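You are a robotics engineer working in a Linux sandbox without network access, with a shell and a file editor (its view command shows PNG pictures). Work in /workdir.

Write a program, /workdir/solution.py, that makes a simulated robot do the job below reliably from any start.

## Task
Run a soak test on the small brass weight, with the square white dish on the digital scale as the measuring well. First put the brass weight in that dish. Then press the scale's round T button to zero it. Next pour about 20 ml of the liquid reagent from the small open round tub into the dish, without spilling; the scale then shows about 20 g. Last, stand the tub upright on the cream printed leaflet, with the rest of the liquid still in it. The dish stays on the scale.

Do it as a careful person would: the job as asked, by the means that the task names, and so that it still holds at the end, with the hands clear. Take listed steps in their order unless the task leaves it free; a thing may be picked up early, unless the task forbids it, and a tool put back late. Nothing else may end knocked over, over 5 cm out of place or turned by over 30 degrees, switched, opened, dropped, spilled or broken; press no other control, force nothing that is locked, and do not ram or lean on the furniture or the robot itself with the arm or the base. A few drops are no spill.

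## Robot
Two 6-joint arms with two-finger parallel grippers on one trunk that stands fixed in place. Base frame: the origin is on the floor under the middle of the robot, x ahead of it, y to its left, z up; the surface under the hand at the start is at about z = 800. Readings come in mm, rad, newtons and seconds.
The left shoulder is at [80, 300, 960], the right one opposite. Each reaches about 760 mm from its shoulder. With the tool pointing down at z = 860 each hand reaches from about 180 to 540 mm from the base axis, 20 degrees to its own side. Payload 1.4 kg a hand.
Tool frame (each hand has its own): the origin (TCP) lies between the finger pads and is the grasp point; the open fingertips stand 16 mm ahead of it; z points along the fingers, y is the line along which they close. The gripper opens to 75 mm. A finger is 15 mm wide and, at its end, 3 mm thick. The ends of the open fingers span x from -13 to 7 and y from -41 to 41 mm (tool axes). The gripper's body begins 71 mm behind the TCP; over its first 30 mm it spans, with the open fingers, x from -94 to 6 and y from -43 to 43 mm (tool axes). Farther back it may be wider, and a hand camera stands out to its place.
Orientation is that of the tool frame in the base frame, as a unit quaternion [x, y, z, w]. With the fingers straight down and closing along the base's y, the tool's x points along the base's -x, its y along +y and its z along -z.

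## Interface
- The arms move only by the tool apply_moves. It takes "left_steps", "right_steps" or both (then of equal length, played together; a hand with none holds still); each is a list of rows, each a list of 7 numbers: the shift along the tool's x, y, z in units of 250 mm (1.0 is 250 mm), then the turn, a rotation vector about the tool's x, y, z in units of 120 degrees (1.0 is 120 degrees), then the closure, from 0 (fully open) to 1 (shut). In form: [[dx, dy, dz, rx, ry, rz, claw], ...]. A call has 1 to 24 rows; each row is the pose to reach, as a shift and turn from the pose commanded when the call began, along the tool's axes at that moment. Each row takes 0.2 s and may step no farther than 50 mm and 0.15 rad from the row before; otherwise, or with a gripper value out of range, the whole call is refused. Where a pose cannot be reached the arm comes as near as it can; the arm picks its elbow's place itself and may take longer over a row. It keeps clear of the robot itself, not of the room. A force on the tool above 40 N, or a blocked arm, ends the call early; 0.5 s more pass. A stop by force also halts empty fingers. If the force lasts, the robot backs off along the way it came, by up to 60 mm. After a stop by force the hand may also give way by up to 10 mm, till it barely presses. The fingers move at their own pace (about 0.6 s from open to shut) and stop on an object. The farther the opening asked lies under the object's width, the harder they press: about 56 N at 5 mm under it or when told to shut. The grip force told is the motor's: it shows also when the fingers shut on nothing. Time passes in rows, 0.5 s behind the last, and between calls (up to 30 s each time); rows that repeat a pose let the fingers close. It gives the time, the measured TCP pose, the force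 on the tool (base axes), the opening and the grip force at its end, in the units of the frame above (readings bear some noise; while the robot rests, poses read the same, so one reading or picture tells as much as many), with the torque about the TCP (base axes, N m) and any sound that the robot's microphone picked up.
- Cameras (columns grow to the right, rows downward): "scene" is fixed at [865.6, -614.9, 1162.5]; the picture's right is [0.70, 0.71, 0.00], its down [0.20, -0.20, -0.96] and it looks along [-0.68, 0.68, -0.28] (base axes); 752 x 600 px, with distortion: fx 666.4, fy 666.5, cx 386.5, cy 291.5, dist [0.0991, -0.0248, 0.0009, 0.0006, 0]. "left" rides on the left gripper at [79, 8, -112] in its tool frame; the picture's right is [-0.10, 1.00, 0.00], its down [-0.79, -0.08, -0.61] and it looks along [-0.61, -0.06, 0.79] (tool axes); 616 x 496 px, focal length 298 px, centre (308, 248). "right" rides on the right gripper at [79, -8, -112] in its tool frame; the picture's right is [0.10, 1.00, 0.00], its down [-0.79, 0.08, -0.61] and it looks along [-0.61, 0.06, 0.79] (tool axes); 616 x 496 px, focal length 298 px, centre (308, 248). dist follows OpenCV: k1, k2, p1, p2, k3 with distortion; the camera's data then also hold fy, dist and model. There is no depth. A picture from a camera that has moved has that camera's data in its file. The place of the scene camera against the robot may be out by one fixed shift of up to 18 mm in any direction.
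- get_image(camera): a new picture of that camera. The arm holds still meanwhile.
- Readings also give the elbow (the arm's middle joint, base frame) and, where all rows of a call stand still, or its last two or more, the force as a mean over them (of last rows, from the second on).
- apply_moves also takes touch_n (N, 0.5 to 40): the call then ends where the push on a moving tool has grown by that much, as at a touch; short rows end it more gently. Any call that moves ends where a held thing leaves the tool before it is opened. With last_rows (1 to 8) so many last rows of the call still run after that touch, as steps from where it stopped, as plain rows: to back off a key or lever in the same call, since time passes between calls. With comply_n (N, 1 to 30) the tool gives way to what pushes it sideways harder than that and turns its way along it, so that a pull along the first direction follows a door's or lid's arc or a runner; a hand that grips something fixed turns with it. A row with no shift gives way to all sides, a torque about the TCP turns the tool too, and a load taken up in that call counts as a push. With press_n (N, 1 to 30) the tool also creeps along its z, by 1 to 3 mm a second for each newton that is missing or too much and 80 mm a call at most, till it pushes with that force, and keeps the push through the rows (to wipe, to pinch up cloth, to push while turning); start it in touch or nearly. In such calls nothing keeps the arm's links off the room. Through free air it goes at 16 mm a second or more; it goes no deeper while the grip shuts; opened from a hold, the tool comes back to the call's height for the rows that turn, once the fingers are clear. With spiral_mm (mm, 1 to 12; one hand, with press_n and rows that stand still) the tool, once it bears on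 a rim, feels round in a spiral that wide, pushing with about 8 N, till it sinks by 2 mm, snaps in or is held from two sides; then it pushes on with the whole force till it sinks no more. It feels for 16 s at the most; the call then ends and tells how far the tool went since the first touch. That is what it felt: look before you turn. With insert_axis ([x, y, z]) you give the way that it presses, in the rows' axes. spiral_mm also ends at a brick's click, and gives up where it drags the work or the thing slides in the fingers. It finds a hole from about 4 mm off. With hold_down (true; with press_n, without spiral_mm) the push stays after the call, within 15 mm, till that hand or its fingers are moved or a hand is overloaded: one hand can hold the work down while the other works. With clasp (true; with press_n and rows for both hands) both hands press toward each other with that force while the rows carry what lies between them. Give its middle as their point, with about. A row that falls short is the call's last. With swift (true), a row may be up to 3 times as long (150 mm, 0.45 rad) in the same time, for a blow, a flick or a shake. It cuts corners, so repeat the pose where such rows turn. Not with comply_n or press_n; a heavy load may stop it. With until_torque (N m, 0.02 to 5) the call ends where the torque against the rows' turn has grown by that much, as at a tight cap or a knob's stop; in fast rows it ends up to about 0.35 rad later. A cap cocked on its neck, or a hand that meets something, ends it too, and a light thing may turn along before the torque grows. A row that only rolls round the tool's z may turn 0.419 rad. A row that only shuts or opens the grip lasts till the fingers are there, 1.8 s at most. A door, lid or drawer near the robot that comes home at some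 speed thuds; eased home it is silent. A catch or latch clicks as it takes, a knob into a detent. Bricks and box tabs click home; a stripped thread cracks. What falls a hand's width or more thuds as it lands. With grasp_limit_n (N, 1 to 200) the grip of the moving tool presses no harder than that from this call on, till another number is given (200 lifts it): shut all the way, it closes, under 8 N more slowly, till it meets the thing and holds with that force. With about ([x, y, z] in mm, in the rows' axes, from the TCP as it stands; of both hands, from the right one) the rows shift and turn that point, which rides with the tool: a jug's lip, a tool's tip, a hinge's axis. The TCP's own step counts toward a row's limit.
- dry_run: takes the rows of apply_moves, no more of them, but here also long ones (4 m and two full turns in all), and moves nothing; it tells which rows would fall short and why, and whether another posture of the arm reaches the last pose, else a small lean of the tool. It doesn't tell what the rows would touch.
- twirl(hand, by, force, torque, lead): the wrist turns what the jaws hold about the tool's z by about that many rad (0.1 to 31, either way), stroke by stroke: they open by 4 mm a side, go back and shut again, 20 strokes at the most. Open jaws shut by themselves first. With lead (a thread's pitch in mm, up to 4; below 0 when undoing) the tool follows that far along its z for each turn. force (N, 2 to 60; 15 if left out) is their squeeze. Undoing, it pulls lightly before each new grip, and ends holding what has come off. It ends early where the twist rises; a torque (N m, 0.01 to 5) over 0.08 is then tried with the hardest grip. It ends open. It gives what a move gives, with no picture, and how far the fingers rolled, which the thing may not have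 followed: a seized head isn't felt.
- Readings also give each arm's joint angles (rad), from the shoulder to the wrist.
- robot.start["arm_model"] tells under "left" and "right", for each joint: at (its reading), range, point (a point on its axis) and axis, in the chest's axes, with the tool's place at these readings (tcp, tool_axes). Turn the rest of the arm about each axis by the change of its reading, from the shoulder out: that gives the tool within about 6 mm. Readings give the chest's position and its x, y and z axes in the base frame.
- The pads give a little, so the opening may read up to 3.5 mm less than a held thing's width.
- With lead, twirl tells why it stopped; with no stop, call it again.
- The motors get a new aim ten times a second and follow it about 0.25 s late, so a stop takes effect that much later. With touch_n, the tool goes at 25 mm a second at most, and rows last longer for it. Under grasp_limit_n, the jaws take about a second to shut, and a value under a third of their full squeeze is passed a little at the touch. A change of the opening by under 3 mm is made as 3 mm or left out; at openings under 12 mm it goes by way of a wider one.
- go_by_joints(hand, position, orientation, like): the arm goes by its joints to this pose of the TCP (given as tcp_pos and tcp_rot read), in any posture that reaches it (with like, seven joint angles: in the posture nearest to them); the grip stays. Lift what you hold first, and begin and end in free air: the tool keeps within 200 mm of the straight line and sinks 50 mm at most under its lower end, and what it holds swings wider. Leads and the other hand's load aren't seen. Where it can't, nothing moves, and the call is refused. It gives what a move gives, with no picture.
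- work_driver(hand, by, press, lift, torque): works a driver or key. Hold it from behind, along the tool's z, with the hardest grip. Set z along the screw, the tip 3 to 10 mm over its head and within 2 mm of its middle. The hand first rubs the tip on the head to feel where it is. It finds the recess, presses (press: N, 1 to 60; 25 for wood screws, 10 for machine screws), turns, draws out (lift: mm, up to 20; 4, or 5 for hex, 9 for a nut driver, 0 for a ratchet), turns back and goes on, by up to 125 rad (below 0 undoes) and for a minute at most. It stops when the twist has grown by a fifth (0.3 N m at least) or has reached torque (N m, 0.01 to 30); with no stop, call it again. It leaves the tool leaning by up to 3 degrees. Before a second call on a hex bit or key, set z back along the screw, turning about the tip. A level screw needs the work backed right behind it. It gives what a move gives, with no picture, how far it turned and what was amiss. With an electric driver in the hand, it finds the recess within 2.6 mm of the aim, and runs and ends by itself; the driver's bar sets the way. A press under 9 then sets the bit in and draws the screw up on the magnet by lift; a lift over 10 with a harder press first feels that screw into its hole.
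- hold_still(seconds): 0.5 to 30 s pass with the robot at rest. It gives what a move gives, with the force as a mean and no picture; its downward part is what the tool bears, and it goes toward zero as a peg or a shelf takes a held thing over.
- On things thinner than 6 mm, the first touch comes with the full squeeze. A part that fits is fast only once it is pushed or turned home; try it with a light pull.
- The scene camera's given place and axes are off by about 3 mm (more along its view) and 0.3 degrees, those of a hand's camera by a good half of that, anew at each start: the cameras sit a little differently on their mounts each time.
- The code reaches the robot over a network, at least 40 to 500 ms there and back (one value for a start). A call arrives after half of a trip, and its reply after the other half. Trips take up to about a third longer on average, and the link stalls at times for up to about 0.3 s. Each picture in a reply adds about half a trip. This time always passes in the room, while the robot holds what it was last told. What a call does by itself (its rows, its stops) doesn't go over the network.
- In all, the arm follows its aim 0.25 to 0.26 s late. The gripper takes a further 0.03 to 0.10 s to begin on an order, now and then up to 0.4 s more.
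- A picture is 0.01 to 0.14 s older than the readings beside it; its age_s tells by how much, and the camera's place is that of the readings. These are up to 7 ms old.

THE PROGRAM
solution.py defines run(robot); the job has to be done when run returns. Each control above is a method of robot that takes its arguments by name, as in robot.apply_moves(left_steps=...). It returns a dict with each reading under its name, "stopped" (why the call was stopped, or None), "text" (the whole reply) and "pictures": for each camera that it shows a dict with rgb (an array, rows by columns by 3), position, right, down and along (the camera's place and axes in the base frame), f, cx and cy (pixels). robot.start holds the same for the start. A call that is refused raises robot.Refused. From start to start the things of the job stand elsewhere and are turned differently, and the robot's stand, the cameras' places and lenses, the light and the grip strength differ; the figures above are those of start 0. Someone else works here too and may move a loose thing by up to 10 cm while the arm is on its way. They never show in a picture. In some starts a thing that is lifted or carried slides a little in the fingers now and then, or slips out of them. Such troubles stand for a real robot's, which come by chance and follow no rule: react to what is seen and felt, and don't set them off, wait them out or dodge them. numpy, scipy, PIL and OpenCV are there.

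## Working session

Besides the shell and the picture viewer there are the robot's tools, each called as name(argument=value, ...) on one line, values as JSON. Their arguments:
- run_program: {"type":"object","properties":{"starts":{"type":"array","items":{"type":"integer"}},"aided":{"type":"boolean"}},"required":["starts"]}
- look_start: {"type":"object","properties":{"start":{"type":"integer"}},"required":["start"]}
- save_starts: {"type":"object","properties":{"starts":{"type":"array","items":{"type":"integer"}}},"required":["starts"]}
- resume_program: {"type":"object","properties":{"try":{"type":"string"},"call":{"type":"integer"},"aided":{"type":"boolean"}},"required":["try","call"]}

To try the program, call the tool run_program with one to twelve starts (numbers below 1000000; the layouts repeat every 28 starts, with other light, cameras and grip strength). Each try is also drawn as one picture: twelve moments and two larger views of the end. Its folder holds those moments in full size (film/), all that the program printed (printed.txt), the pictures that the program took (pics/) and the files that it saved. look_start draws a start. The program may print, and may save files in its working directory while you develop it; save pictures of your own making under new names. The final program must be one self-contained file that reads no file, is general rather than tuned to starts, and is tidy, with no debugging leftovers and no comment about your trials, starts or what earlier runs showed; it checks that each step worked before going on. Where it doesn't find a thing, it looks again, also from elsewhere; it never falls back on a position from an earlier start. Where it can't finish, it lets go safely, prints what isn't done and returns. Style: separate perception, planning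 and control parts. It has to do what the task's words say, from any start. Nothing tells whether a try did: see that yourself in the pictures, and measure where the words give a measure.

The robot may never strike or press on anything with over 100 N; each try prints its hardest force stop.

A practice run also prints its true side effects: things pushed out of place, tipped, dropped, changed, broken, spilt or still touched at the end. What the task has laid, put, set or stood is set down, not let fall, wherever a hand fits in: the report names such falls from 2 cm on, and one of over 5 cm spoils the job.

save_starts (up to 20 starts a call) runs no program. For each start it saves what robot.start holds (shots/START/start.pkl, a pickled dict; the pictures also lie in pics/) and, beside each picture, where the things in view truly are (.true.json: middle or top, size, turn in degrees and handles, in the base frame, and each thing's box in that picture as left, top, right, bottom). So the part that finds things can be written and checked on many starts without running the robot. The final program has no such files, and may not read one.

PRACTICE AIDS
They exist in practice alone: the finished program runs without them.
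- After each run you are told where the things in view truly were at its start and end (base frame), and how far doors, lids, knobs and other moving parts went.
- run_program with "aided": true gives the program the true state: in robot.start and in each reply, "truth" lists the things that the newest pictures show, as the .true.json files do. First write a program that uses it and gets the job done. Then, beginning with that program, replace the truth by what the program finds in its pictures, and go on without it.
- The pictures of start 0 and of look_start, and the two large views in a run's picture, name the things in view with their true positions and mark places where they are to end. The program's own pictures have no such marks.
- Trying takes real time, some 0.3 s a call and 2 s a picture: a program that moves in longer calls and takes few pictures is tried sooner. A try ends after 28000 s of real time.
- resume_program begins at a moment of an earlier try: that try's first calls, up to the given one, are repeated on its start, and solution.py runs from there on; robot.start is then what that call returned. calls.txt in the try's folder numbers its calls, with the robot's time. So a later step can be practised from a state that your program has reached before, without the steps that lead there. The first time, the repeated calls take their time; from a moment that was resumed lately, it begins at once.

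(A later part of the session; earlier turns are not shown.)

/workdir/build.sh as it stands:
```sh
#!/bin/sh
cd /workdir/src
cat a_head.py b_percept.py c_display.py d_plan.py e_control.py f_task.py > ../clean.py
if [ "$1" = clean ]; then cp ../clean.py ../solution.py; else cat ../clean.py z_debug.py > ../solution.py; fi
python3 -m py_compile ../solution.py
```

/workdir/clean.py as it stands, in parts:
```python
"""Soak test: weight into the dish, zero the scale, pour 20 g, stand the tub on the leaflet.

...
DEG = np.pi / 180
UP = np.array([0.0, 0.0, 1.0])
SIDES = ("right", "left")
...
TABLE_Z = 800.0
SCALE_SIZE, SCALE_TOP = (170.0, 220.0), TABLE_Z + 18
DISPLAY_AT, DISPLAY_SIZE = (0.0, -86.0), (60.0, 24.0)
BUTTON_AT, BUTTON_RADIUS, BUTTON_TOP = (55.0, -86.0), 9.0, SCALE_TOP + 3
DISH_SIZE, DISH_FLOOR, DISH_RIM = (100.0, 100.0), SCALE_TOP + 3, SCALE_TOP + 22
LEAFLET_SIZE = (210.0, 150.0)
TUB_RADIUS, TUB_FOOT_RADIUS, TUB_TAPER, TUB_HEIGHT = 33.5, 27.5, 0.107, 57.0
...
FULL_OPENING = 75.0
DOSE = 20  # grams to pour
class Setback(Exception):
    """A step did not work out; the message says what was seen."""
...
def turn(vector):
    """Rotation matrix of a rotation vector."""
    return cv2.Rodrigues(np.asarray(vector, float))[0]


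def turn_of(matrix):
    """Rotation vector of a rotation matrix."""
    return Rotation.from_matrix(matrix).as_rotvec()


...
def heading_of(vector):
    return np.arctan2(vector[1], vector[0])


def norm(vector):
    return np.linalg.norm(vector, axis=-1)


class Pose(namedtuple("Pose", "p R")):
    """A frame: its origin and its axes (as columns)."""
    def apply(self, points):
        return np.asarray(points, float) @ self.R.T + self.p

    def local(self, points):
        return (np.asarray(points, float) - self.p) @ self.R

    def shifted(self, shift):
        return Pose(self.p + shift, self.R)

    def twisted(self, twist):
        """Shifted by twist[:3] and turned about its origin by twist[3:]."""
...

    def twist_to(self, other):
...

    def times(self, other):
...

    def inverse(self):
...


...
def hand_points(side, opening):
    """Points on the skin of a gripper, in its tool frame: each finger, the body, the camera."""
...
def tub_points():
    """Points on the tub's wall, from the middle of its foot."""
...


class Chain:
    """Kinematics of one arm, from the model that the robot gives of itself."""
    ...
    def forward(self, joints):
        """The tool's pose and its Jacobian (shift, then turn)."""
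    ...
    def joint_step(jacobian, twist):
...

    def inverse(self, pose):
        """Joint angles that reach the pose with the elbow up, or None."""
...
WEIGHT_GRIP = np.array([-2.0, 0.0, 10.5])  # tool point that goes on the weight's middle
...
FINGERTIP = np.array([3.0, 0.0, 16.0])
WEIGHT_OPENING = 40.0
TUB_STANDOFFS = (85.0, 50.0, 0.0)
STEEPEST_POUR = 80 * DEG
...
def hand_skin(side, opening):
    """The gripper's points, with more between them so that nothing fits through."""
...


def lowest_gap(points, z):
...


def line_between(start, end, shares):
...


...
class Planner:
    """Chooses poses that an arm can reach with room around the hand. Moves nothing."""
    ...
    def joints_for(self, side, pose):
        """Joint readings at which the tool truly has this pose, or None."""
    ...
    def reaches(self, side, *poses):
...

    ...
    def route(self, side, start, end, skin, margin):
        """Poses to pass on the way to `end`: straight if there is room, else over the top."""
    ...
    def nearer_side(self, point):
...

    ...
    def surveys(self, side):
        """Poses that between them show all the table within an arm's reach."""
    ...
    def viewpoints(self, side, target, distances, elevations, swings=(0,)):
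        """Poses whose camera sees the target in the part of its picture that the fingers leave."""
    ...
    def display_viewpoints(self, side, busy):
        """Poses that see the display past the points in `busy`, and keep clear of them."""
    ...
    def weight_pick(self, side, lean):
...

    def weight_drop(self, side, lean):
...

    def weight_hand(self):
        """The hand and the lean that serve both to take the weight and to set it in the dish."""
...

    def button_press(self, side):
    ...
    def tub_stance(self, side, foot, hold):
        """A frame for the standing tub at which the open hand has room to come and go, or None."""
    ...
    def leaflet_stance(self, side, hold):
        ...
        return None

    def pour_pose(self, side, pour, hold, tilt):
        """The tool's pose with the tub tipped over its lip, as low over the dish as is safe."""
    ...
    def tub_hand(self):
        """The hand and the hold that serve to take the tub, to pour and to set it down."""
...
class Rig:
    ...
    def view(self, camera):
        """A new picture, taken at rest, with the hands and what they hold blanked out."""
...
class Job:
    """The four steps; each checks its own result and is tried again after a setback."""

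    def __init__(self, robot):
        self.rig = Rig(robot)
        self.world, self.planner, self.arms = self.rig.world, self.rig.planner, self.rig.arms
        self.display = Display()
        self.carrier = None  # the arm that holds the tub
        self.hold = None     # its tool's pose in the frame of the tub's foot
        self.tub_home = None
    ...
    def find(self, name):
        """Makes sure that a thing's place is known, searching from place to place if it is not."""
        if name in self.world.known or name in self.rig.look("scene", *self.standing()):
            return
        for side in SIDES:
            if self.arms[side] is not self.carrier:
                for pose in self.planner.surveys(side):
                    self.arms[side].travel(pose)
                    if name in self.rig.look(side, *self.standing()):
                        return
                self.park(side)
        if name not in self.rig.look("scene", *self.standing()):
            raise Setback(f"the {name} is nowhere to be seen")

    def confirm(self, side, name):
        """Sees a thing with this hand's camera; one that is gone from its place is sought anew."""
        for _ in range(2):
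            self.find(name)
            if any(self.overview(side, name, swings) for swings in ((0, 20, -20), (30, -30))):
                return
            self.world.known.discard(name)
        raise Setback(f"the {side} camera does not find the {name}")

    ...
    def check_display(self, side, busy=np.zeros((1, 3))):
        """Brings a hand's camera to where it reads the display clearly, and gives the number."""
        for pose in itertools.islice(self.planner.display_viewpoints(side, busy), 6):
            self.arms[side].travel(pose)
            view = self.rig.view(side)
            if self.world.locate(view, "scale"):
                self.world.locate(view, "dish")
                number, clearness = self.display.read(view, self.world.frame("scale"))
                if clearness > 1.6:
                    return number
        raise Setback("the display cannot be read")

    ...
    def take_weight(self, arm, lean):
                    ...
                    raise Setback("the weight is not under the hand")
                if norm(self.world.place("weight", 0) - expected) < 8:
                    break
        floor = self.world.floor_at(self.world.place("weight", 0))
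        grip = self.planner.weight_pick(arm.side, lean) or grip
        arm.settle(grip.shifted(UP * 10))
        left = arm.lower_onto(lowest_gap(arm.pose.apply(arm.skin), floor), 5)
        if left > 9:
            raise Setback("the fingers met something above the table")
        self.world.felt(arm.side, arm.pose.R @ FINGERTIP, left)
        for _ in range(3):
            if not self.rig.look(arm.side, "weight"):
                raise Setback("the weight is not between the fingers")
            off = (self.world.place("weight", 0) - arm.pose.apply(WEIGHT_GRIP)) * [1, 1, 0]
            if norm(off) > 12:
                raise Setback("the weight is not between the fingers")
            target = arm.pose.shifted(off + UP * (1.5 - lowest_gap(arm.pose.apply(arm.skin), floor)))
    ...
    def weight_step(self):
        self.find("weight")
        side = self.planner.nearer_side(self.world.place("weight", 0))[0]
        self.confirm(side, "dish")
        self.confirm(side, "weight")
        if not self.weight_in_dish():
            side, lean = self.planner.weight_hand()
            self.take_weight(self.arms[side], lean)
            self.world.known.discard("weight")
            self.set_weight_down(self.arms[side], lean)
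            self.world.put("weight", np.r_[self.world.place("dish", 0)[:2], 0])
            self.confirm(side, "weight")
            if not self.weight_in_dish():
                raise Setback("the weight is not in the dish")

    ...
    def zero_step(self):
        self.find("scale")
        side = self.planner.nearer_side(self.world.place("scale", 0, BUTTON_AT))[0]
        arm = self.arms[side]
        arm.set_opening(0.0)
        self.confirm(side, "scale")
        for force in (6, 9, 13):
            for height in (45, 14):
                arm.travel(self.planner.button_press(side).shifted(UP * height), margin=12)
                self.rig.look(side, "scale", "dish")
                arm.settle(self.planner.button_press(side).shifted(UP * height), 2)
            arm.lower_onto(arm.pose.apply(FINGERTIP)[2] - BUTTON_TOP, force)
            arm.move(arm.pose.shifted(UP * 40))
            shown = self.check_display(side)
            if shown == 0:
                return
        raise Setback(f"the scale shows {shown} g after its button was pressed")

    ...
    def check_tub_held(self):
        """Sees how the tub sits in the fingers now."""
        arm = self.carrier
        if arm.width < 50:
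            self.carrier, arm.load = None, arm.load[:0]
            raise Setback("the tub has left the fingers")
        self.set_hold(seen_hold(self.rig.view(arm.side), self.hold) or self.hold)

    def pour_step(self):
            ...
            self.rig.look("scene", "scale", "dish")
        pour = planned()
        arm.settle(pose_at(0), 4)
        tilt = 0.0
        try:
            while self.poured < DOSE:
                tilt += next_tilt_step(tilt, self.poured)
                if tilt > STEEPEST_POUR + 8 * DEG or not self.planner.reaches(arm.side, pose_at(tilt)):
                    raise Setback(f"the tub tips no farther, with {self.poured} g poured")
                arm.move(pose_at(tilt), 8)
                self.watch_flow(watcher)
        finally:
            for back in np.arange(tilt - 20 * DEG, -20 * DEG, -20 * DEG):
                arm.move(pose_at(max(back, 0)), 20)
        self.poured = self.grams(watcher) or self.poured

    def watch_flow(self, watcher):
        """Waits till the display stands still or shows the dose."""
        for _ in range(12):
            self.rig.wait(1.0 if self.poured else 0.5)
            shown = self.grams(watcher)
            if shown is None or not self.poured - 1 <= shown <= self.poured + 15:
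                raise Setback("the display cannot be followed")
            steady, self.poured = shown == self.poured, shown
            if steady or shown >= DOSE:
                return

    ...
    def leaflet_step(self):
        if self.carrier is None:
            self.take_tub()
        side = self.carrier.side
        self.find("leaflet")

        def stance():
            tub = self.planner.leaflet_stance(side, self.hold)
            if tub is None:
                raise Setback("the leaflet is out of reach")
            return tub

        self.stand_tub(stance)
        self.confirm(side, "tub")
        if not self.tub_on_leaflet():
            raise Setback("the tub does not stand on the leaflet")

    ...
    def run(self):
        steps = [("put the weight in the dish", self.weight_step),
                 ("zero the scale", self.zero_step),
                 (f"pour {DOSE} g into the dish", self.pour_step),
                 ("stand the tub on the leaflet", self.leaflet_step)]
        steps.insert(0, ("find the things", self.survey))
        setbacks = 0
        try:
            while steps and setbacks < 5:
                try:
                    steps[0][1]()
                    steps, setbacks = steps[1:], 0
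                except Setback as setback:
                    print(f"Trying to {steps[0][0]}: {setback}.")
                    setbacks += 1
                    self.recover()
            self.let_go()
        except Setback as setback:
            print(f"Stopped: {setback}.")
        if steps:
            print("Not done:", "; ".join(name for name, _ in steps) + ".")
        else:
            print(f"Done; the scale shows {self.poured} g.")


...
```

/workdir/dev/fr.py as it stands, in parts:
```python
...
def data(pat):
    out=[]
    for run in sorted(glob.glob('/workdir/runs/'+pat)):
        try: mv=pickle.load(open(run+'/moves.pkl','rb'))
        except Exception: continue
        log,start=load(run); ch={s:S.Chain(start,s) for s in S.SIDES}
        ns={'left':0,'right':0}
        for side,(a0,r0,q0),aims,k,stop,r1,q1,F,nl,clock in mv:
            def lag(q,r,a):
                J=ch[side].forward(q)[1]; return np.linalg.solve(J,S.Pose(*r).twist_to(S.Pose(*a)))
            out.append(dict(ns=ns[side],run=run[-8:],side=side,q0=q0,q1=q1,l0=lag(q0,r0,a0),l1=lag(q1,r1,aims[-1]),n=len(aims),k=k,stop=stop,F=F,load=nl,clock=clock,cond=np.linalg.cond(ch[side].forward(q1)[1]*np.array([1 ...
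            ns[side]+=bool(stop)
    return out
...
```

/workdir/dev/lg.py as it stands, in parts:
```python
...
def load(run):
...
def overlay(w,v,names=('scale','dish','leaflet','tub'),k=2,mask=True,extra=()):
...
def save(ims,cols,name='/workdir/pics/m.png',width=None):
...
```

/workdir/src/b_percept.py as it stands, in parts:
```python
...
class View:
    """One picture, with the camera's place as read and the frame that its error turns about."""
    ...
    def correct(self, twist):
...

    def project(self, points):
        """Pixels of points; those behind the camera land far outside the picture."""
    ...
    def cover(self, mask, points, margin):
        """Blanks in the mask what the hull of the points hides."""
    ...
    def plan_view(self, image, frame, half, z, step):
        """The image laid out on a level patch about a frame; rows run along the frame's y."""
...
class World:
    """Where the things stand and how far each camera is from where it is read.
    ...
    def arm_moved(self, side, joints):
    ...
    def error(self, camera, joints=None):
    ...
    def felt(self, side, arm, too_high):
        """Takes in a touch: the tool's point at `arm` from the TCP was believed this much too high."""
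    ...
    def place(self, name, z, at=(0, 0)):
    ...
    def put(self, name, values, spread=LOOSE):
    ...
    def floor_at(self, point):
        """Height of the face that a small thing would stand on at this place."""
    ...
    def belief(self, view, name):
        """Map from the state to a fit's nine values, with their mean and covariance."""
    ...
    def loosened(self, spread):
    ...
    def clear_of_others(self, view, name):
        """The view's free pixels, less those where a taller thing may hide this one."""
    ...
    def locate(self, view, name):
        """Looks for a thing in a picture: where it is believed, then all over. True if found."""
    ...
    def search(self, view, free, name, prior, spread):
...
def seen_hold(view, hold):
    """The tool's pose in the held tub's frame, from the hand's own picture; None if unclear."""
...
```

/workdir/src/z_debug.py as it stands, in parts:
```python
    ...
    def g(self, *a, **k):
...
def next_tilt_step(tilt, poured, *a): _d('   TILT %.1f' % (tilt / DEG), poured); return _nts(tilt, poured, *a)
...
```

View /workdir/pics/m.png

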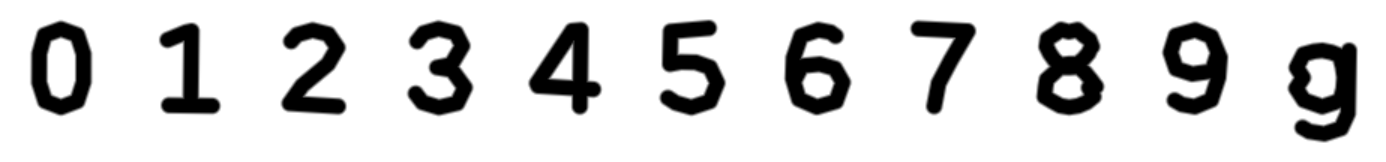

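```bash
cd /workdir; cat > src/c_display.py <<'EOF'
def oval(x, y, half_width, half_height):
    return [(x + half_width * np.cos(a), y + half_height * np.sin(a))
            for a in np.linspace(0, 2 * np.pi, 17)]


# The display's characters: width of the cell and the middle lines of the strokes.
SIX = [(9.3, 12.9), (8.3, 13.5), (6.3, 13.9), (3.4, 12.9), (2.2, 9.2), (2.0, 5.8), (3.2, 2.3),
       (6.1, 1.1), (9.2, 2.1), (10.2, 5.1), (9.1, 7.5), (6.5, 8.4), (3.4, 8.0), (2.4, 5.6)]
GLYPHS = {
    "0": (12.2, [[(6.1, 14), (3.4, 13), (2.4, 9.9), (2.4, 5.1), (3.4, 2), (6.1, 1), (8.8, 2),
                  (9.8, 5.1), (9.8, 9.9), (8.8, 13), (6.1, 14)]]),
    "1": (12.2, [[(2.8, 12.2), (5.9, 13.6), (6.7, 13.7), (6.7, 1.3)], [(3.1, 1.3), (10.2, 1.3)]]),
    "2": (12.2, [[(2.4, 12), (3.4, 13.1), (6, 13.8), (8.6, 13.2), (10, 10.9), (8.5, 8.2),
                  (4.2, 4.6), (2.1, 1.4), (10.2, 1.3)]]),
    "3": (12.2, [[(2.4, 12), (3.5, 13.4), (6, 14.1), (8.9, 13.3), (9.8, 11.2), (8.1, 8.2),
                  (5.7, 7.6), (8.3, 7.1), (10.2, 4.3), (9.1, 1.7), (6, 1), (3.3, 1.8), (2.2, 3.3)]]),
    "4": (12.2, [[(8.6, 1.1), (8.6, 13.8), (7.2, 13.8), (1.4, 5), (1.5, 4.4), (10.7, 4.2)]]),
    "5": (12.2, [[(9, 13.9), (2.8, 13.8), (2.5, 8.2), (4.3, 8.5), (6.8, 8.6), (9.2, 7.6), (10.3, 5),
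                  (9.2, 2), (6.1, 1), (3.5, 1.7), (2.2, 2.6)]]),
    "6": (12.2, [SIX]),
    "7": (12.2, [[(2, 13.9), (10.2, 13.9), (7.3, 8.8), (5.3, 5), (4.6, 1.2)]]),
    "8": (12.2, [oval(6.1, 11.0, 3.7, 2.9), oval(6.1, 4.3, 4.1, 3.3)]),
    "9": (12.2, [[(12.2 - x, 15 - y) for x, y in SIX]]),
    "-": (7.3, [[(2.1, 5.8), (5.2, 5.8)]]),
    " ": (6.1, []),
    "g": (13.4, [oval(6.2, 5.9, 4.0, 4.6),
                 [(10.6, 10.4), (10.5, 0), (9.4, -2.5), (6.6, -3.4), (4.1, -3), (3, -2.4)]]),
}


class Display:
    """Reads the scale's display by comparing it with every number that it might show."""

    STEP, HALF, SLACK = 0.5, (27.0, 10.5), 2.5
    TEXT_AT, STROKE = (0.5, -4.9), 2.6
    NUMBERS = range(-45, 100)

    def __init__(self):
        self.patterns = [self.drawn(f"{number} g") for number in self.NUMBERS]

    def drawn(self, text):
        fine = 4 / self.STEP
        size = [int(2 * half / self.STEP) + 1 for half in self.HALF]
        canvas = np.zeros((4 * size[1], 4 * size[0]), np.uint8)
        origin = np.add(self.HALF, self.TEXT_AT) - [sum(GLYPHS[sign][0] for sign in text) / 2, 0]
        for width, strokes in (GLYPHS[sign] for sign in text):
            lines = [np.round((stroke + origin) * fine + 1.5).astype(np.int32) for stroke in strokes]
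            cv2.polylines(canvas, lines, False, 1, int(self.STROKE * fine))
            origin[0] += width
        return cv2.resize(canvas.astype(np.float32), size, interpolation=cv2.INTER_AREA)

    def read(self, view, scale):
        """The number that a picture shows; None if it is hidden or unclear."""
        frame = Pose(scale.apply([*DISPLAY_AT, 0]), scale.R)
        patch = [frame, np.add(self.HALF, self.SLACK), SCALE_TOP + 0.3, self.STEP]
        if view.plan_view(view.free, *patch)[0][4:-4, 10:-10].mean() < 0.98:
            return None
        green, points = view.plan_view(view.rgb[..., 1].astype(np.float32), *patch)
        pixels = view.project(points[[0, 0, 1], [0, 1, 0]])
        number, likeness, lead = self.match(green, pixels[1:] - pixels[0])
        return number if likeness > 0.85 and lead > 0.3 else None

    def match(self, patch, pixel_steps):
        """The likeliest number, its likeness, and its lead over the next (1 for a perfect copy).

        `pixel_steps` tells how far a column and a row of the patch lead in the picture.
        """
        disc = cv2.getStructuringElement(cv2.MORPH_ELLIPSE, (19, 19))
        ink = cv2.morphologyEx(cv2.GaussianBlur(patch, (0, 0), 0.5), cv2.MORPH_BLACKHAT, disc)
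        offsets = np.stack(np.meshgrid(np.arange(-7, 8), np.arange(-7, 8)), -1)
        blur = np.exp(-0.5 * (norm(offsets @ pixel_steps) / 0.75) ** 2)
        patterns = [cv2.filter2D(pattern, -1, blur / blur.sum()) for pattern in self.patterns]

        def likeness(image, pattern):
            return cv2.matchTemplate(image, pattern, cv2.TM_CCOEFF_NORMED).max()

        scores = np.array([likeness(ink, pattern) for pattern in patterns])
        best, *rivals = np.argsort(-scores)[:5]
        lead = min((scores[best] - scores[rival]) / (1 - likeness(patterns[best], patterns[rival]))
                   for rival in rivals)
        return self.NUMBERS[best], scores[best], lead


EOF
./build.sh; cd dev; cat > ocr_test.py <<'EOF'
from lg import *
import time
D=pickle.load(open('ocr.pkl','rb')); d0=S.Display(); R=[]; t=time.time()
for k,d in D.items():
    if d is None: continue
    n,c,l=d0.match(np.ascontiguousarray(d['rgb'][...,1]),(d['J']*.5).T); R.append((c,l))
    if n!=d['label'] or l<.6 or c<.9: print(k,d['cam'],d['label'],n,'%.2f %.2f'%(c,l),'free %.2f'%d['free'])
print(np.percentile(R,[2,10,50,90],axis=0).T,(time.time()-t)/len(R))
EOF
OMP_NUM_THREADS=1 python3 ocr_test.py; cat > t2.py <<'EOF'
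from lg import *
ims=[]
for s in (38,0):
    st=pickle.load(open('/workdir/shots/%d/start.pkl'%s,'rb')); w=S.World({k:S.Chain(st,k) for k in S.SIDES})
    v=S.View('scene',st['pictures']['scene'])
    for side in S.SIDES:
        pose=S.Pose(np.array(st[side+'_tcp_pos']),S.Rotation.from_quat(st[side+'_tcp_rot']).as_matrix())
        for part in S.hand_points(side,75): v.cover(v.free,pose.apply(part),5)
    free=w.clear_of_others(v,'scale'); _,prior,spread=w.belief(v,'scale')
    for f in w.search(v,free,'scale',prior,w.loosened(spread)): print(s,f.values[6:],f.share,f.seen)
    w.locate(v,'scale'); ims.append(overlay(w,v,k=1))
save(ims,2)
EOF
python3 t2.py
```

```text
('009_start112', 18) right 0 0 0.94 0.59 free 1.00
('009_start112', 61) right 4 4 0.95 0.14 free 1.00
('009_start112', 63) right 7 7 0.96 0.15 free 1.00
('009_start112', 65) right 8 8 0.96 0.50 free 1.00
('009_start112', 67) right 9 9 0.95 0.51 free 1.00
('009_start112', 69) right 9 9 0.95 0.51 free 1.00
('009_start112', 73) right 14 14 0.95 0.12 free 1.00
('010_start115', 81) right 4 4 0.95 0.18 free 1.00
('010_start115', 88) right 7 7 0.95 0.16 free 1.00
('010_start115', 90) right 8 8 0.95 0.57 free 1.00
('010_start115', 92) right 8 8 0.94 0.54 free 1.00
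('010_start118', 26) right 41 41 0.90 0.03 free 1.00
('010_start118', 97) right 4 4 0.92 0.43 free 1.00
('010_start118', 103) right 9 9 0.94 0.45 free 1.00
('010_start118', 107) right 10 10 0.93 0.54 free 1.00
('010_start118', 111) right 19 19 0.94 0.57 free 1.00
('010_start118', 117) right 22 22 0.93 0.44 free 1.00
('010_start118', 119) right 23 23 0.93 0.46 free 1.00
('010_start124', 17) right 41 41 0.91 0.03 free 1.00
('010_start124', 20) right 41 41 0.91 0.51 free 1.00
('010_start124', 22) right 41 41 0.96 0.13 free 1.00
('010_start124', 67) right 4 4 0.96 0.19 free 1.00
('010_start141', 18) right 41 41 0.92 0.08 free 1.00
('010_start141', 73) right 17 17 0.94 0.59 free 1.00
('010_start141', 77) right 22 22 0.95 0.54 free 1.00
('shot', 29) scene 30 30 0.93 0.60 free 1.00
('shot', 38) scene 30 7 0.08 0.01 free 1.00
[[0.91 0.93 0.95 0.97]
 [0.07 0.46 0.74 0.89]] 0.1843515059930815
38 [ 448.   -197.39    0.  ] 0.7670454545454546 1.0
38 [ 447.68 -197.12   -3.14] 0.7727272727272727 1.0
```

View /workdir/pics/m.png

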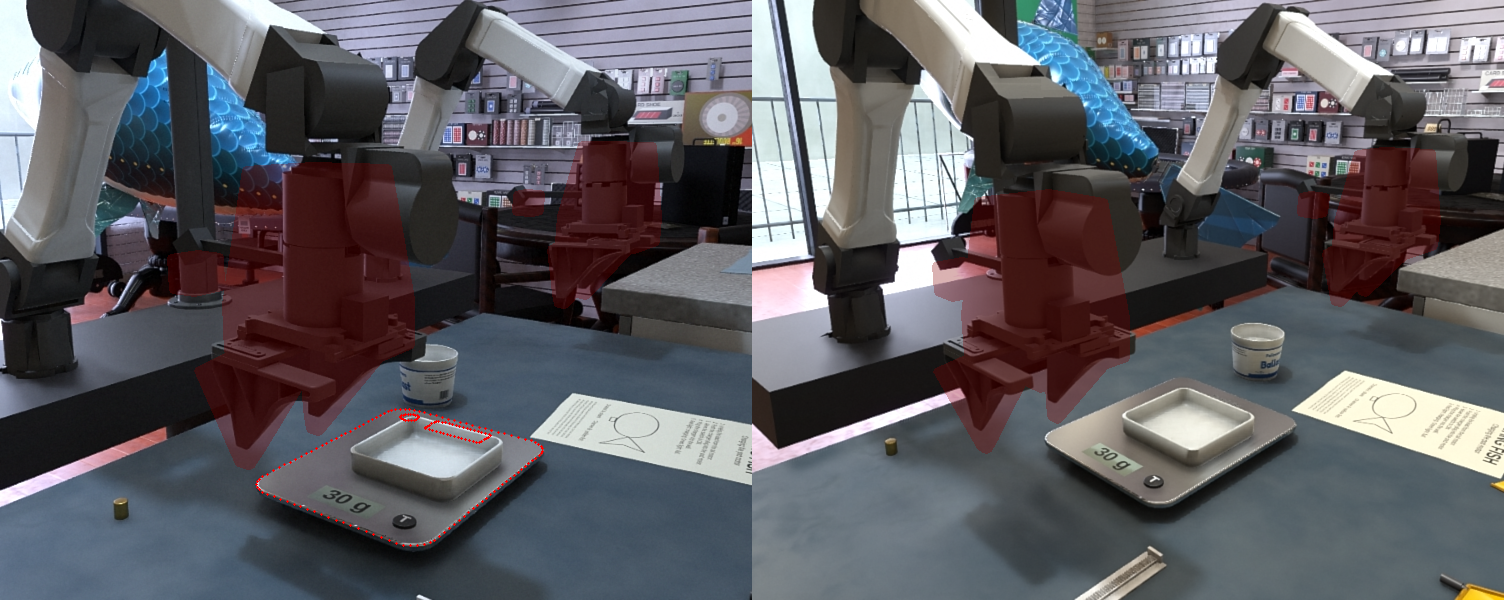

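```bash
cd /workdir/dev; python3 - <<'EOF'
from lg import *
np.set_printoptions(precision=1,linewidth=220)
for run in sorted(glob.glob('/workdir/runs/010*')):
    mv=pickle.load(open(run+'/moves.pkl','rb')); print(run[-8:]); pf=None
    for side,(a0,r0,q0),aims,k,stop,r1,q1,F,nl,clock in mv:
        if 'touch_n' in k and (not stop or abs(r1[0][2]-r0[0][2])>2.5):
            print('  %4.0f'%clock,side[0],'L%2d'%nl,'t%2d'%k['touch_n'],'cmd %.0f/%d'%(aims[-1][0][2]-a0[0][2],len(aims)),'stop',stop and stop.split()[3],'moved',r1[0]-r0[0],'z %.0f'%r1[0][2],'dF',np.subtract(F,pf),'q3 %.2f'%q1[2])
        pf=F
EOF
grep -h -E 'lower|read right (41|0)' ../runs/010_start141/debug.txt ../runs/010_start124/debug.txt | uniq -w 16 | cut -c1-70
```

```text
start115
    48 r L 0 t 7 cmd -32/21 stop 21 moved [  2.5   0.7 -14.3] z 816 dF [-0.8 -0.8  1.2] q3 1.52
    67 r L 8 t 4 cmd -29/19 stop 3 moved [-1.8 -0.2 -3.9] z 847 dF [-4.9 -3.4 -2.1] q3 1.28
   106 r L 0 t 8 cmd -35/23 stop None moved [  3.3  -0.1 -21.9] z 834 dF [4.2 1.6 3.6] q3 1.09
   379 l L32 t 4 cmd -26/17 stop 5 moved [-3.7  1.8 -9.6] z 837 dF [-1.  -0.4 -2. ] q3 1.47
start118
   119 r L 0 t 7 cmd -25/16 stop 5 moved [-0.4  0.5 -3.6] z 824 dF [ 0.8 -0.7  0.3] q3 1.00
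   170 r L 0 t 6 cmd -30/20 stop 6 moved [ 1.4  0.5 -5.1] z 849 dF [-4.4 -0.3  1.1] q3 1.05
   199 r L 0 t 9 cmd -30/19 stop 19 moved [  0.3   0.5 -12.8] z 840 dF [-7.2 -0.6 -0.5] q3 1.08
   530 l L32 t 4 cmd -25/16 stop 2 moved [-4.1  0.2 -4.1] z 831 dF [-4.3  1.4  0.6] q3 0.88
start124
    29 r L 0 t 5 cmd -25/16 stop 9 moved [ 0.   0.1 -7.5] z 816 dF [-2.2 -1.2 -1.9] q3 1.94
    48 r L 8 t 4 cmd -32/21 stop 1 moved [-2.4 -0.5 -3. ] z 850 dF [-10.4  -2.6  -2.8] q3 1.05
    80 r L 0 t 8 cmd -29/19 stop 2 moved [-0.7 -0.1 -2.7] z 846 dF [-2.4 -0.2 -1.5] q3 1.01
   112 r L 0 t 9 cmd -30/20 stop 18 moved [ -0.7   0.1 -12.4] z 838 dF [-2.  -0.7 -2.1] q3 1.02
   262 l L32 t 4 cmd -29/19 stop 2 moved [-2.8  0.  -4.2] z 853 dF [ 7.  -2.2 -1.4] q3 1.04
   264 l L32 t 4 cmd -25/16 stop 3 moved [-1.7  0.7 -4. ] z 849 dF [-1.5 -0.9  1. ] q3 1.04
start129
    56 r L 0 t 5 cmd -26/17 stop 7 moved [-0.3  0.3 -5.4] z 820 dF [ 0.7 -1.3 -1.9] q3 1.97
   201 r L32 t 4 cmd -48/24 stop 19 moved [  1.6   1.2 -32.8] z 846 dF [ 0.2  0.8 -0.9] q3 2.03
start132
    43 r L 0 t 5 cmd -23/15 stop 6 moved [ 0.8 -1.  -3. ] z 821 dF [-3.   0.3 -2. ] q3 1.70
    75 r L 8 t 4 cmd -29/19 stop 11 moved [ 0.2 -0.3 -9.8] z 841 dF [-3.1  0.   0.2] q3 1.72
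   101 r L 0 t 6 cmd -30/20 stop 16 moved [  0.4  -0.3 -13. ] z 839 dF [ 0.9  0.7 -2. ] q3 1.52
   234 l L32 t 4 cmd -28/18 stop 10 moved [  0.1  -1.8 -11.9] z 833 dF [ 1.8 -1.8 -0.9] q3 2.19
start141
    48 r L 0 t 5 cmd -26/17 stop 7 moved [-2.  -0.6 -7.9] z 816 dF [ 6.3  0.3 -0.7] q3 0.86
    99 r L 0 t 6 cmd -28/18 stop 5 moved [-3.1 -0.4 -2.6] z 844 dF [-4.   0.4 -3.4] q3 0.93
   128 r L 0 t 9 cmd -30/19 stop 19 moved [  0.2   0.5 -12.6] z 835 dF [-6.5 -1.2 -0.8] q3 0.95
   300 l L32 t 4 cmd -24/16 stop 5 moved [-1.9  0.  -7.9] z 840 dF [ 4.2 -0.8 -0.4] q3 1.01
   lower (np.float64(9.757128927753683), 5) left 1.9 [3.1, -0.1, 0.0]
   read right 41 1.51
   lower (np.float64(13.65417493465543), 9) left 1.1 [-5.6, -0.6, 0.8]
   read right 0 1.81
   lower (np.float64(8.434384729603721), 4) left 0.5 [-0.4, 0.6, 0.0]
   read right 41 1.24
   lower (np.float64(14.240814268093231), 9) left 1.8 [-1.7, -0.7, -0.
   read right 0 1.84
   lower (np.float64(12.755155565535688), 4) left 2.1 [0.8, -0.2, 0.1]
```

```bash
cd /workdir; cat > src/e_control.py <<'EOF'
# ----------------------------------------------------------------------------- control

class Arm:
    """Moves one hand to true poses, in spite of its soft joints and their friction."""

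    FRICTION = np.array([3, 10, 8, 4, 3, 3]) * 1e-3  # how far a joint trails its command

    def __init__(self, rig, side):
        self.rig, self.side, self.chain = rig, side, rig.world.chains[side]
        self.aim = self.read
        self.opening = FULL_OPENING
        self.trend = np.zeros(6)  # the way that each joint was last driven
        self.held = None

    def reading(self, name):
        return self.rig.readings[f"{self.side}_{name}"]

    @property
    def read(self):
        return Pose(np.array(self.reading("tcp_pos")),
                    Rotation.from_quat(self.reading("tcp_rot")).as_matrix())

    @property
    def joints(self):
        return np.array(self.reading("joint angles"))[Chain.JOINTS]

    @property
    def width(self):
        return self.reading("width")

    @property
    def pose(self):
        """Where the tool truly is, as far as the pictures have told."""
        return self.read.twisted(self.rig.world.error(self.side))

    @property
    def skin(self):
        skin = hand_skin(self.side, max(self.opening, self.width))
        return np.vstack([skin, self.held.points]) if self.held else skin

    def send(self, aims, **options):
        """Plays a list of commanded poses."""
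        claw = 1 - self.opening / FULL_OPENING
        rows = [[*(self.aim.local(aim.p) / 250).tolist(),
                 *(turn_of(self.aim.R.T @ aim.R) / (120 * DEG)).tolist(), claw] for aim in aims]
        self.rig.call("apply_moves", **{self.side + "_steps": rows}, **options)
        stopped = self.rig.readings["stopped"]
        self.aim = self.read if stopped else aims[-1]
        self.check_held(stopped and "left the tool" in stopped)
        if stopped:
            raise Setback(stopped)

    def check_held(self, lost=False):
        if self.held and (lost or self.width < 0.6 * self.held.width):
            name, self.held = self.held.name, None
            raise Setback(f"the {name} has slipped out of the fingers")

    def steer(self, end, pace):
        """Leads the command straight to `end`, easing in and out, at about `pace` mm a row."""
        twist = self.aim.twist_to(end)
        length = max(norm(twist[:3]), 330 * norm(twist[3:]))
        count = int(max(min(length / pace + 1, 22), length / 30) + 1)
        shares = (1 - np.cos(np.pi * np.arange(1, count + 1) / count)) / 2
        aims = line_between(self.aim, end, shares) + [end] * int(length > 60)
        for first in range(0, len(aims), 24):
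            self.send(aims[first:first + 24])

    def move(self, target, pace=30.0, slack=30.0):
        """Straight to the target, with the command set ahead by what each joint will trail."""
        joints = self.rig.planner.joints_for(self.side, target)
        read = target.twisted(-self.rig.world.error(self.side, joints))
        jacobian = self.chain.forward(self.joints)[1]
        lag = self.chain.joint_step(jacobian, self.read.twist_to(self.aim))
        if joints is not None and norm(joints - self.joints) > 0.15:
            jacobian = self.chain.forward(joints)[1]
        way = self.chain.joint_step(jacobian, self.read.twist_to(read))
        trend = np.where(abs(way) > 0.003, np.sign(way), self.trend)
        lag, self.trend = lag + self.FRICTION * (trend - self.trend), trend
        self.steer(read.twisted(jacobian @ np.clip(lag, -0.05, 0.05)), pace)
        if norm(self.pose.p - target.p) > slack:
            raise Setback(f"the {self.side} hand has not got where it was sent")

    def travel(self, target, pace=30.0, margin=20.0):
        """To the target, clear of the things on the table and of the other arm."""
        other = self.rig.arms[other_side(self.side)]
        for stop in self.rig.planner.route(self.side, self.pose, target, self.skin, margin, other.pose):
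            self.move(stop, pace)

    def settle(self, target, tolerance=1.5):
        """Works off what a move has left over, and gives the distance that remains."""
        for _ in range(4):
            twist = self.pose.twist_to(target)
            if norm(twist[:3]) < tolerance and norm(twist[3:]) < 1.2 * DEG:
                break
            self.move(target, 8)
        return norm(self.pose.p - target.p)

    def lower_onto(self, gap, overtravel=10.0):
        """Goes down onto something believed to lie `gap` below, and gives what was left of that.

        The joints' friction swamps a light force, so the touch is told by the hand staying
        behind its command; the soft arm then presses with a few newtons, which are taken off.
        """
        start = self.pose
        for depth in gap + overtravel + np.array([0, 6, 12]):
            self.move(start.shifted(-UP * depth), 3, slack=np.inf)
            behind = depth - (start.p[2] - self.pose.p[2])
            if behind > overtravel - 4:
                left = gap - (start.p[2] - self.pose.p[2])
                self.steer(self.aim.shifted(UP * (behind - 2)), 8)
                return left
        raise Setback(f"the {self.side} hand met nothing below it")

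    def set_opening(self, opening):
        self.opening = opening
        self.send([self.aim])

    def grip(self, name, widths, points):
        """Shuts the fingers gently on a thing of about the given width, with these tool points."""
        self.opening = 0.0
        self.send([self.aim], grasp_limit_n=GRIP_FORCE)
        self.rig.wait(0.5)
        if not widths[0] < self.width < widths[1]:
            raise Setback(f"the {name} is not in the fingers, which read {self.width} mm")
        self.held = Held(name, self.width, points, self.pose)
        self.rig.world.known.discard(name)

    def release(self, opening, retreat):
        self.held = None
        self.set_opening(opening)
        self.move(self.pose.shifted(retreat), 8)


# A thing in the fingers: its name, the opening on it, its points in the tool frame, and the
# tool's pose when it was taken.
Held = namedtuple("Held", "name width points pickup")


class Rig:
    """The robot with its latest readings, both arms, and what is known of the table."""

    def __init__(self, robot):
        self.robot, self.readings = robot, robot.start
        self.world = World({side: Chain(robot.start, side) for side in SIDES})
        self.planner = Planner(self.world)
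        self.arms = {side: Arm(self, side) for side in SIDES}
        self.mounts = {side: self.arms[side].read.local(robot.start["pictures"][side]["position"])
                       for side in SIDES}

    def call(self, control, **arguments):
        try:
            self.readings = getattr(self.robot, control)(**arguments)
        except self.robot.Refused as refusal:
            raise Setback(f"{control} was refused: {refusal}")
        for side, arm in self.arms.items():
            self.world.arm_moved(side, arm.joints)

    def wait(self, seconds):
        self.call("hold_still", seconds=seconds)
        for arm in self.arms.values():
            arm.check_held()

    def view(self, camera, blank_held=True):
        """A new picture, taken at rest, with the hands and what they hold blanked out."""
        own = self.arms.get(camera)
        for _ in range(4):
            picture = self.robot.get_image(camera=camera)["pictures"][camera]
            if not own or norm(own.read.local(picture["position"]) - self.mounts[camera]) < 0.8:
                break
            self.wait(0.5)
        view = View(camera, picture, own and own.read)
        view.correct(self.world.error(camera))
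        for side, arm in self.arms.items():
            for part in hand_points(side, arm.width)[:3 if arm is own else 4]:
                view.cover(view.free, arm.pose.apply(part), 5)
            if arm.held and blank_held:
                view.cover(view.free, arm.pose.apply(arm.held.points), 9)
        return view

    def look(self, camera, *names):
        """Takes a picture and gives those of the named things that it shows."""
        view = self.view(camera)
        held = [arm.held.name for arm in self.arms.values() if arm.held]
        return {name for name in names if name not in held and self.world.locate(view, name)}


EOF
cat > src/f_task.py <<'EOF'
# ----------------------------------------------------------------------------- task

class Job:
    """The four steps; each checks its own result and is tried again after a setback."""

    TRIES = 8
    LANDMARKS = ("scale", "dish", "leaflet", "tub")

    def __init__(self, robot):
        self.rig = Rig(robot)
        self.world, self.planner, self.arms = self.rig.world, self.rig.planner, self.rig.arms
        self.display = Display()
        self.reader = "scene"  # the camera that reads the display
        self.hold = None       # the tool's pose in the frame of the held tub's foot
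        self.tilt = 0.0        # how far the tub has been tipped so far
        self.poured = 0

    # -- sharing the room between the arms

    @property
    def carrier(self):
        return next((arm for arm in self.arms.values() if arm.held), None)

    def park(self, side):
        arm, rest = self.arms[side], self.planner.rest(side)
        if not arm.held and norm(arm.pose.p - rest.p) > 40:
            arm.travel(rest)

    def use(self, side):
        """Gives an arm, with the other one out of its way."""
        self.park(other_side(side))
        return self.arms[side]

    # -- finding and reading

    def survey(self):
        self.rig.look("scene", *World.THINGS)
        for arm in self.arms.values():
            arm.move(arm.pose.shifted(UP * max(TABLE_Z + 150 - arm.pose.p[2], 0)))
        for side in SIDES:
            self.arms[side].travel(next(self.planner.surveys(side)))
            self.rig.look(side, "leaflet", *World.THINGS)
        for name in World.THINGS:
            self.find(name)

    def find(self, name):
        """Makes sure that a thing's place is known, searching from place to place if it is not."""
        if name in self.world.known or name in self.rig.look("scene", *self.LANDMARKS, name):
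            return
        for side in SIDES:
            if not self.arms[side].held:
                arm = self.use(side)
                for pose in self.planner.surveys(side):
                    if self.planner.apart(side, pose, self.arms[other_side(side)].pose):
                        arm.travel(pose)
                        if name in self.rig.look(side, *self.LANDMARKS, name):
                            return
                self.park(side)
        if name not in self.rig.look("scene", *self.LANDMARKS, name):
            raise Setback(f"the {name} is nowhere to be seen")

    def confirm(self, side, name):
        """Sees a thing with this hand's camera; one that is gone from its place is sought anew."""
        distances = (230, 280, 340) if name in ("weight", "tub") else (310, 260, 360)
        for _ in range(2):
            self.find(name)
            for swings in ((0, 20, -20), (30, -30)):
                poses = self.planner.viewpoints(side, self.world.place(name, SCALE_TOP), distances,
                                                (55, 45, 65, 36, 74), swings)
                for pose in itertools.islice(poses, 1):
                    self.use(side).travel(pose)
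                    if name in self.rig.look(side, *dict.fromkeys((*self.LANDMARKS, name))):
                        return
            self.world.known.discard(name)
        raise Setback(f"the {side} camera does not find the {name}")

    def grams(self, cameras):
        """What the display shows to the first of these cameras that reads it; None if none does."""
        for camera in cameras:
            view = self.rig.view(camera)
            self.world.locate(view, "scale")
            number = self.display.read(view, self.world.frame("scale"))
            if number is not None:
                self.reader = camera
                return number
        return None

    def read_display(self, side, others):
        """What the display shows; this hand's camera is brought to it if the scene's fails.

        `others` are the poses that the other hand has or will have meanwhile.
        """
        shown = self.grams(["scene"]) if self.reader == "scene" else None
        for pose in itertools.islice(self.planner.display_viewpoints(side, others), 6):
            if shown is None:
                self.arms[side].travel(pose)
                shown = self.grams([side])
        if shown is None:
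            self.park(side)
            shown = self.grams(["scene", other_side(side)])
        if shown is None:
            raise Setback("the display cannot be read")
        return shown

    # -- the weight

    def weight_in_dish(self):
        return self.world.floor_at(self.world.place("weight", 0)) == DISH_FLOOR

    def take_weight(self, side, lean):
        arm = self.use(side)
        arm.set_opening(WEIGHT_OPENING)

        def hover(height):
            return self.planner.weight_pick(side, lean).shifted(UP * height)

        def see_weight():
            expected = self.world.place("weight", 0)
            if not self.rig.look(side, "weight") or norm(self.world.place("weight", 0) - expected) > 12:
                raise Setback("the weight is not where it was")

        for height in (45, 14):
            arm.travel(hover(height), margin=8)
            see_weight()
        floor = self.world.floor_at(self.world.place("weight", 0))
        for _ in range(3):
            arm.settle(hover(10))
            left = arm.lower_onto(lowest_gap(arm.pose.apply(arm.skin), floor), 8)
            if left > 9:
                raise Setback("the fingers met something above the table")
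            self.world.felt(side, arm.pose.R @ FINGERTIP, left)
            see_weight()
            if norm((self.world.place("weight", 0) - arm.pose.apply(WEIGHT_GRIP))[:2]) < 3.5:
                break
        else:
            raise Setback("the fingers do not come down round the weight")
        arm.grip("weight", (6, 17), WEIGHT_GRIP + list(itertools.product((-7, 7), repeat=3)))
        arm.move(arm.pose.shifted(UP * 22), 6)

    def set_weight_down(self, arm):
        lean = np.arccos(-arm.held.pickup.R[2, 2])

        def hover(height):
            return self.planner.weight_drop(arm.side, lean).shifted(UP * height)

        self.find("dish")
        arm.travel(hover(34), 15, margin=10)
        if not any("dish" in self.rig.look(camera, "scale", "dish") for camera in (arm.side, "scene")):
            self.world.known.discard("dish")
            raise Setback("the dish is not under the hand")
        arm.settle(hover(34), 4)
        arm.move(hover(12), 6)
        if arm.lower_onto(arm.pose.p[2] - hover(0).p[2], 8) > 14:
            raise Setback("the hand met something above the dish's floor")
        arm.release(28.0, UP * 45)
        self.world.put("weight", np.r_[arm.pose.apply(WEIGHT_GRIP)[:2], 0])

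    def weight_step(self):
        if not self.carrier:
            self.find("weight")
            side = self.planner.nearer_side(self.world.place("weight", 0))[0]
            self.confirm(side, "dish")
            self.confirm(side, "weight")
            if self.weight_in_dish():
                return
            self.take_weight(*self.planner.weight_hand())
        arm = self.carrier
        self.set_weight_down(arm)
        self.confirm(arm.side, "weight")
        if not self.weight_in_dish():
            raise Setback("the weight is not in the dish")

    # -- the button

    def zero_step(self):
        self.find("scale")
        side = self.planner.nearer_side(self.world.place("scale", 0, BUTTON_AT))[0]
        arm = self.use(side)
        arm.set_opening(0.0)
        for overtravel in (15, 22, 30):
            self.confirm(side, "scale")
            for height in (45, 14):
                arm.travel(self.planner.button_press(side).shifted(UP * height), margin=12)
                self.rig.look(side, "scale", "dish")
            arm.settle(self.planner.button_press(side).shifted(UP * 12))
            arm.lower_onto(arm.pose.apply(FINGERTIP)[2] - BUTTON_TOP, overtravel)
            arm.move(arm.pose.shifted(UP * 40))
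            self.park(side)
            shown = self.read_display(side, [self.arms[other_side(side)].pose])
            if shown == 0:
                return
        raise Setback(f"the scale shows {shown} g after its button was pressed")

    # -- the tub

    def take_tub(self, to_pour):
        for name in ("tub", "leaflet", "dish"):
            self.find(name)
        side, hold = self.planner.tub_hand(to_pour)
        if to_pour:
            self.confirm(side, "dish")
        self.confirm(side, "tub")
        side, hold = self.planner.tub_hand(to_pour)
        arm = self.use(side)
        arm.set_opening(FULL_OPENING)

        def approach(standoff):
            grip = self.planner.tub_stance(side, self.world.place("tub", TABLE_Z), hold).times(hold)
            return grip.shifted(-grip.R[:, 2] * standoff)

        for standoff in TUB_STANDOFFS:
            if standoff == TUB_STANDOFFS[0]:
                arm.travel(approach(standoff))
            else:
                arm.move(approach(standoff), 7)
            expected = self.world.place("tub", 0)
            if ("tub" not in self.rig.look(side, "scale", "leaflet", "tub")
                    or norm(self.world.place("tub", 0) - expected) > 10):
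                raise Setback("the tub is not where it was")
            if arm.settle(approach(standoff), 2) > 6:
                raise Setback("the hand does not get in line with the tub")
        tub = Pose(self.world.place("tub", TABLE_Z), turn(UP * heading_of(arm.pose.R[:, 2])))
        self.hold = tub.inverse().times(arm.pose)
        arm.grip("tub", (58, 69), self.hold.local(tub_points()))
        arm.move(arm.pose.shifted(UP * 28), 4)
        self.see_hold(arm)

    def see_hold(self, arm):
        """Sees how the tub sits in the fingers now."""
        self.hold = seen_hold(self.rig.view(arm.side, blank_held=False), self.hold) or self.hold
        arm.held = arm.held._replace(points=self.hold.local(tub_points()))

    def pour_step(self):
        if not self.carrier:
            self.take_tub(to_pour=True)
        arm, watcher = self.carrier, other_side(self.carrier.side)
        self.find("dish")

        def pose_at(tilt):
            return self.planner.pour_pose(arm.side, pour, self.hold, tilt)

        pour = self.planner.pour(arm.side, self.hold)
        arm.travel(pose_at(0), 8, margin=12)
        self.poured = self.read_display(watcher, [pose_at(tilt) for tilt in (0, 0.6, 1.2)])
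        self.rig.look(arm.side, "scale")
        if not any("dish" in self.rig.look(camera, "scale", "dish") for camera in (self.reader, "scene")):
            self.world.known.discard("dish")
            raise Setback("the dish is not under the tub")
        self.see_hold(arm)
        pour = self.planner.pour(arm.side, self.hold)
        arm.settle(pose_at(0), 4)
        self.tilt = max(self.tilt - 8 * DEG, 0)
        try:
            self.tip_out(arm, pose_at)
        finally:
            for tilt in np.arange(self.tilt - 20 * DEG, -20 * DEG, -20 * DEG):
                arm.move(pose_at(max(tilt, 0)), 20)
        self.rig.wait(1.0)
        self.poured = self.grams([self.reader]) or self.poured

    def tip_out(self, arm, pose_at):
        """Tips the tub step by step till the display shows the dose."""
        for tilt in np.arange(self.tilt, 0, -20 * DEG)[::-1]:
            arm.move(pose_at(tilt), 8)
        while self.poured < DOSE:
            tilt = self.tilt + next_tilt_step(self.tilt, self.poured)
            if tilt > STEEPEST_POUR + 8 * DEG or not self.planner.reaches(arm.side, pose_at(tilt)):
                raise Setback(f"the tub tips no farther, with {self.poured} g poured")
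            step, self.tilt = pose_at(self.tilt).twist_to(pose_at(tilt)), tilt
            if self.poured:
                arm.steer(arm.aim.twisted(step), 5)  # uncorrected, so that no joint turns back
            else:
                arm.move(pose_at(tilt), 8)
            self.watch_flow(other_side(arm.side))

    def watch_flow(self, watcher):
        """Waits till the display stands still or shows the dose."""
        for _ in range(12):
            self.rig.wait(1.5 if self.poured else 0.5)
            shown = self.grams([self.reader] * 2)
            if shown is None or not self.poured - 1 <= shown <= self.poured + 20:
                self.reader = watcher if self.reader == "scene" else "scene"
                raise Setback("the display cannot be followed")
            steady, self.poured = shown == self.poured, shown
            if steady or shown >= DOSE:
                return

    def tub_on_leaflet(self):
        off = self.world.frame("leaflet").local(self.world.place("tub", 0))[:2]
        return (abs(off) + TUB_FOOT_RADIUS < np.divide(LEAFLET_SIZE, 2)).all()

    def leaflet_step(self):
        if not self.carrier:
            self.take_tub(to_pour=False)
        arm = self.use(self.carrier.side)
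        self.find("leaflet")

        def hover(height):
            return self.planner.leaflet_stance(arm.side, self.hold).shifted(UP * height).times(self.hold)

        for height in (35, 16):
            arm.travel(hover(height), 8, margin=12)
            if not any(self.rig.look(camera, "leaflet") for camera in (arm.side, "scene")):
                self.world.known.discard("leaflet")
                raise Setback("the leaflet is not under the tub")
            self.see_hold(arm)
        arm.settle(hover(12), 4)
        if arm.lower_onto(lowest_gap(arm.pose.apply(arm.held.points), TABLE_Z), 12) > 9:
            raise Setback("the tub met something above the leaflet")
        foot = arm.pose.apply(self.hold.inverse().p)
        arm.release(FULL_OPENING, -arm.pose.R[:, 2] * TUB_STANDOFFS[0])
        self.world.put("tub", np.r_[foot[:2], 0])
        self.confirm(arm.side, "tub")
        if not self.tub_on_leaflet():
            raise Setback("the tub does not stand on the leaflet")

    # -- the whole

    def clear_hands(self):
        """Lifts the empty hands off the table and parks them."""
        for side, arm in self.arms.items():
            if not arm.held and arm.pose.p[2] < TABLE_Z + 110:
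                if arm.opening == 0 and arm.width > 3:
                    arm.set_opening(min(arm.width + 20, FULL_OPENING))
                arm.move(arm.pose.shifted(UP * 70), 10)
            self.park(side)

    def let_go(self):
        """Puts back what is still held, and leaves the hands clear of everything."""
        arm = self.carrier
        if arm:
            pickup = arm.held.pickup
            arm.travel(pickup.shifted(UP * 25), 8, margin=10)
            arm.lower_onto(arm.pose.p[2] - pickup.p[2])
            arm.release(min(arm.width + 20, FULL_OPENING), -pickup.R[:, 2] * 60)
        self.clear_hands()

    def attempt(self, name, step):
        for tries in range(self.TRIES):
            try:
                if tries:
                    self.clear_hands()
                step()
                return True
            except Setback as setback:
                print(f"Trying to {name}: {setback}.")
        return False

    def run(self):
        steps = [("find the things", self.survey),
                 ("put the weight in the dish", self.weight_step),
                 ("zero the scale", self.zero_step),
                 (f"pour {DOSE} g into the dish", self.pour_step),
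                 ("stand the tub on the leaflet", self.leaflet_step)]
        while steps and self.attempt(*steps[0]):
            steps.pop(0)
        undone = [name for name, _ in steps]
        if not self.attempt("clear the hands", self.let_go):
            undone.append("clear the hands")
        if undone:
            print("Not done:", "; ".join(undone) + ".")
        else:
            print(f"Done; the scale shows {self.poured} g.")


def run(robot):
    Job(robot).run()
EOF
cat dev/plan_test.py
```

```text
import sys,pickle,time
sys.path.insert(0,'/workdir/dev'); from lay import truth
exec(open('/workdir/clean.py').read())
np.set_printoptions(suppress=True,linewidth=200,precision=0)
for s in range(28):
    st=pickle.load(open(f'/workdir/shots/{s}/start.pkl','rb')); T=truth(s); W=World({x:Chain(st,x) for x in SIDES}); P=Planner(W); t=time.time()
    d=T['parts dish']['centre']; W.put('dish',(d[0],d[1],0)); W.put('scale',(d[0]-20,d[1],0)); W.put('leaflet',(d[0]+120,d[1]+240,.1))
    W.put('tub',(*T['ballast tub']['centre'][:2],0)); W.put('weight',(*T['brass ballast weight']['centre'][:2],0))
    try:
        side,lean=P.weight_hand(); b=P.button_press('right'); ts,hold=P.tub_hand(); pour=P.pour(ts,hold)
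        skin=np.vstack([hand_skin(ts,67),hold.local(tub_points())])
        sweep=np.vstack([P.pour_pose(ts,pour,hold,a).apply(skin[::4]) for a in np.linspace(0,1.3,5)])
        V=list(P.display_viewpoints('right',sweep))
        lipz=[P.pour_pose(ts,pour,hold,a*DEG).apply(hold.local(level(pour.aside)*33.5+UP*57))[2] for a in (0,30,45,60,75)]
        print(s,d[:2],side,round(lean/DEG),'button',round(np.arccos(-b.R[2,2])/DEG),ts,round(np.arccos(-hold.R[2,2])/DEG),'pour',pour.spot-d[:2],round((pour.heading-W.chains[ts].azimuth(np.array(d)))/DEG),round(pour.aside/DEG),np.array(lipz),'leaf',P.leaflet_stance(ts,hold).p[:2]-W.place('leaflet',0)[:2],len(V),V and V[0].p,'%.1fs'%(time.time()-t))
    except Setback as e: print(s,e)
print([P.reaches(x,p) for x in SIDES for p in P.surveys(x)])
```

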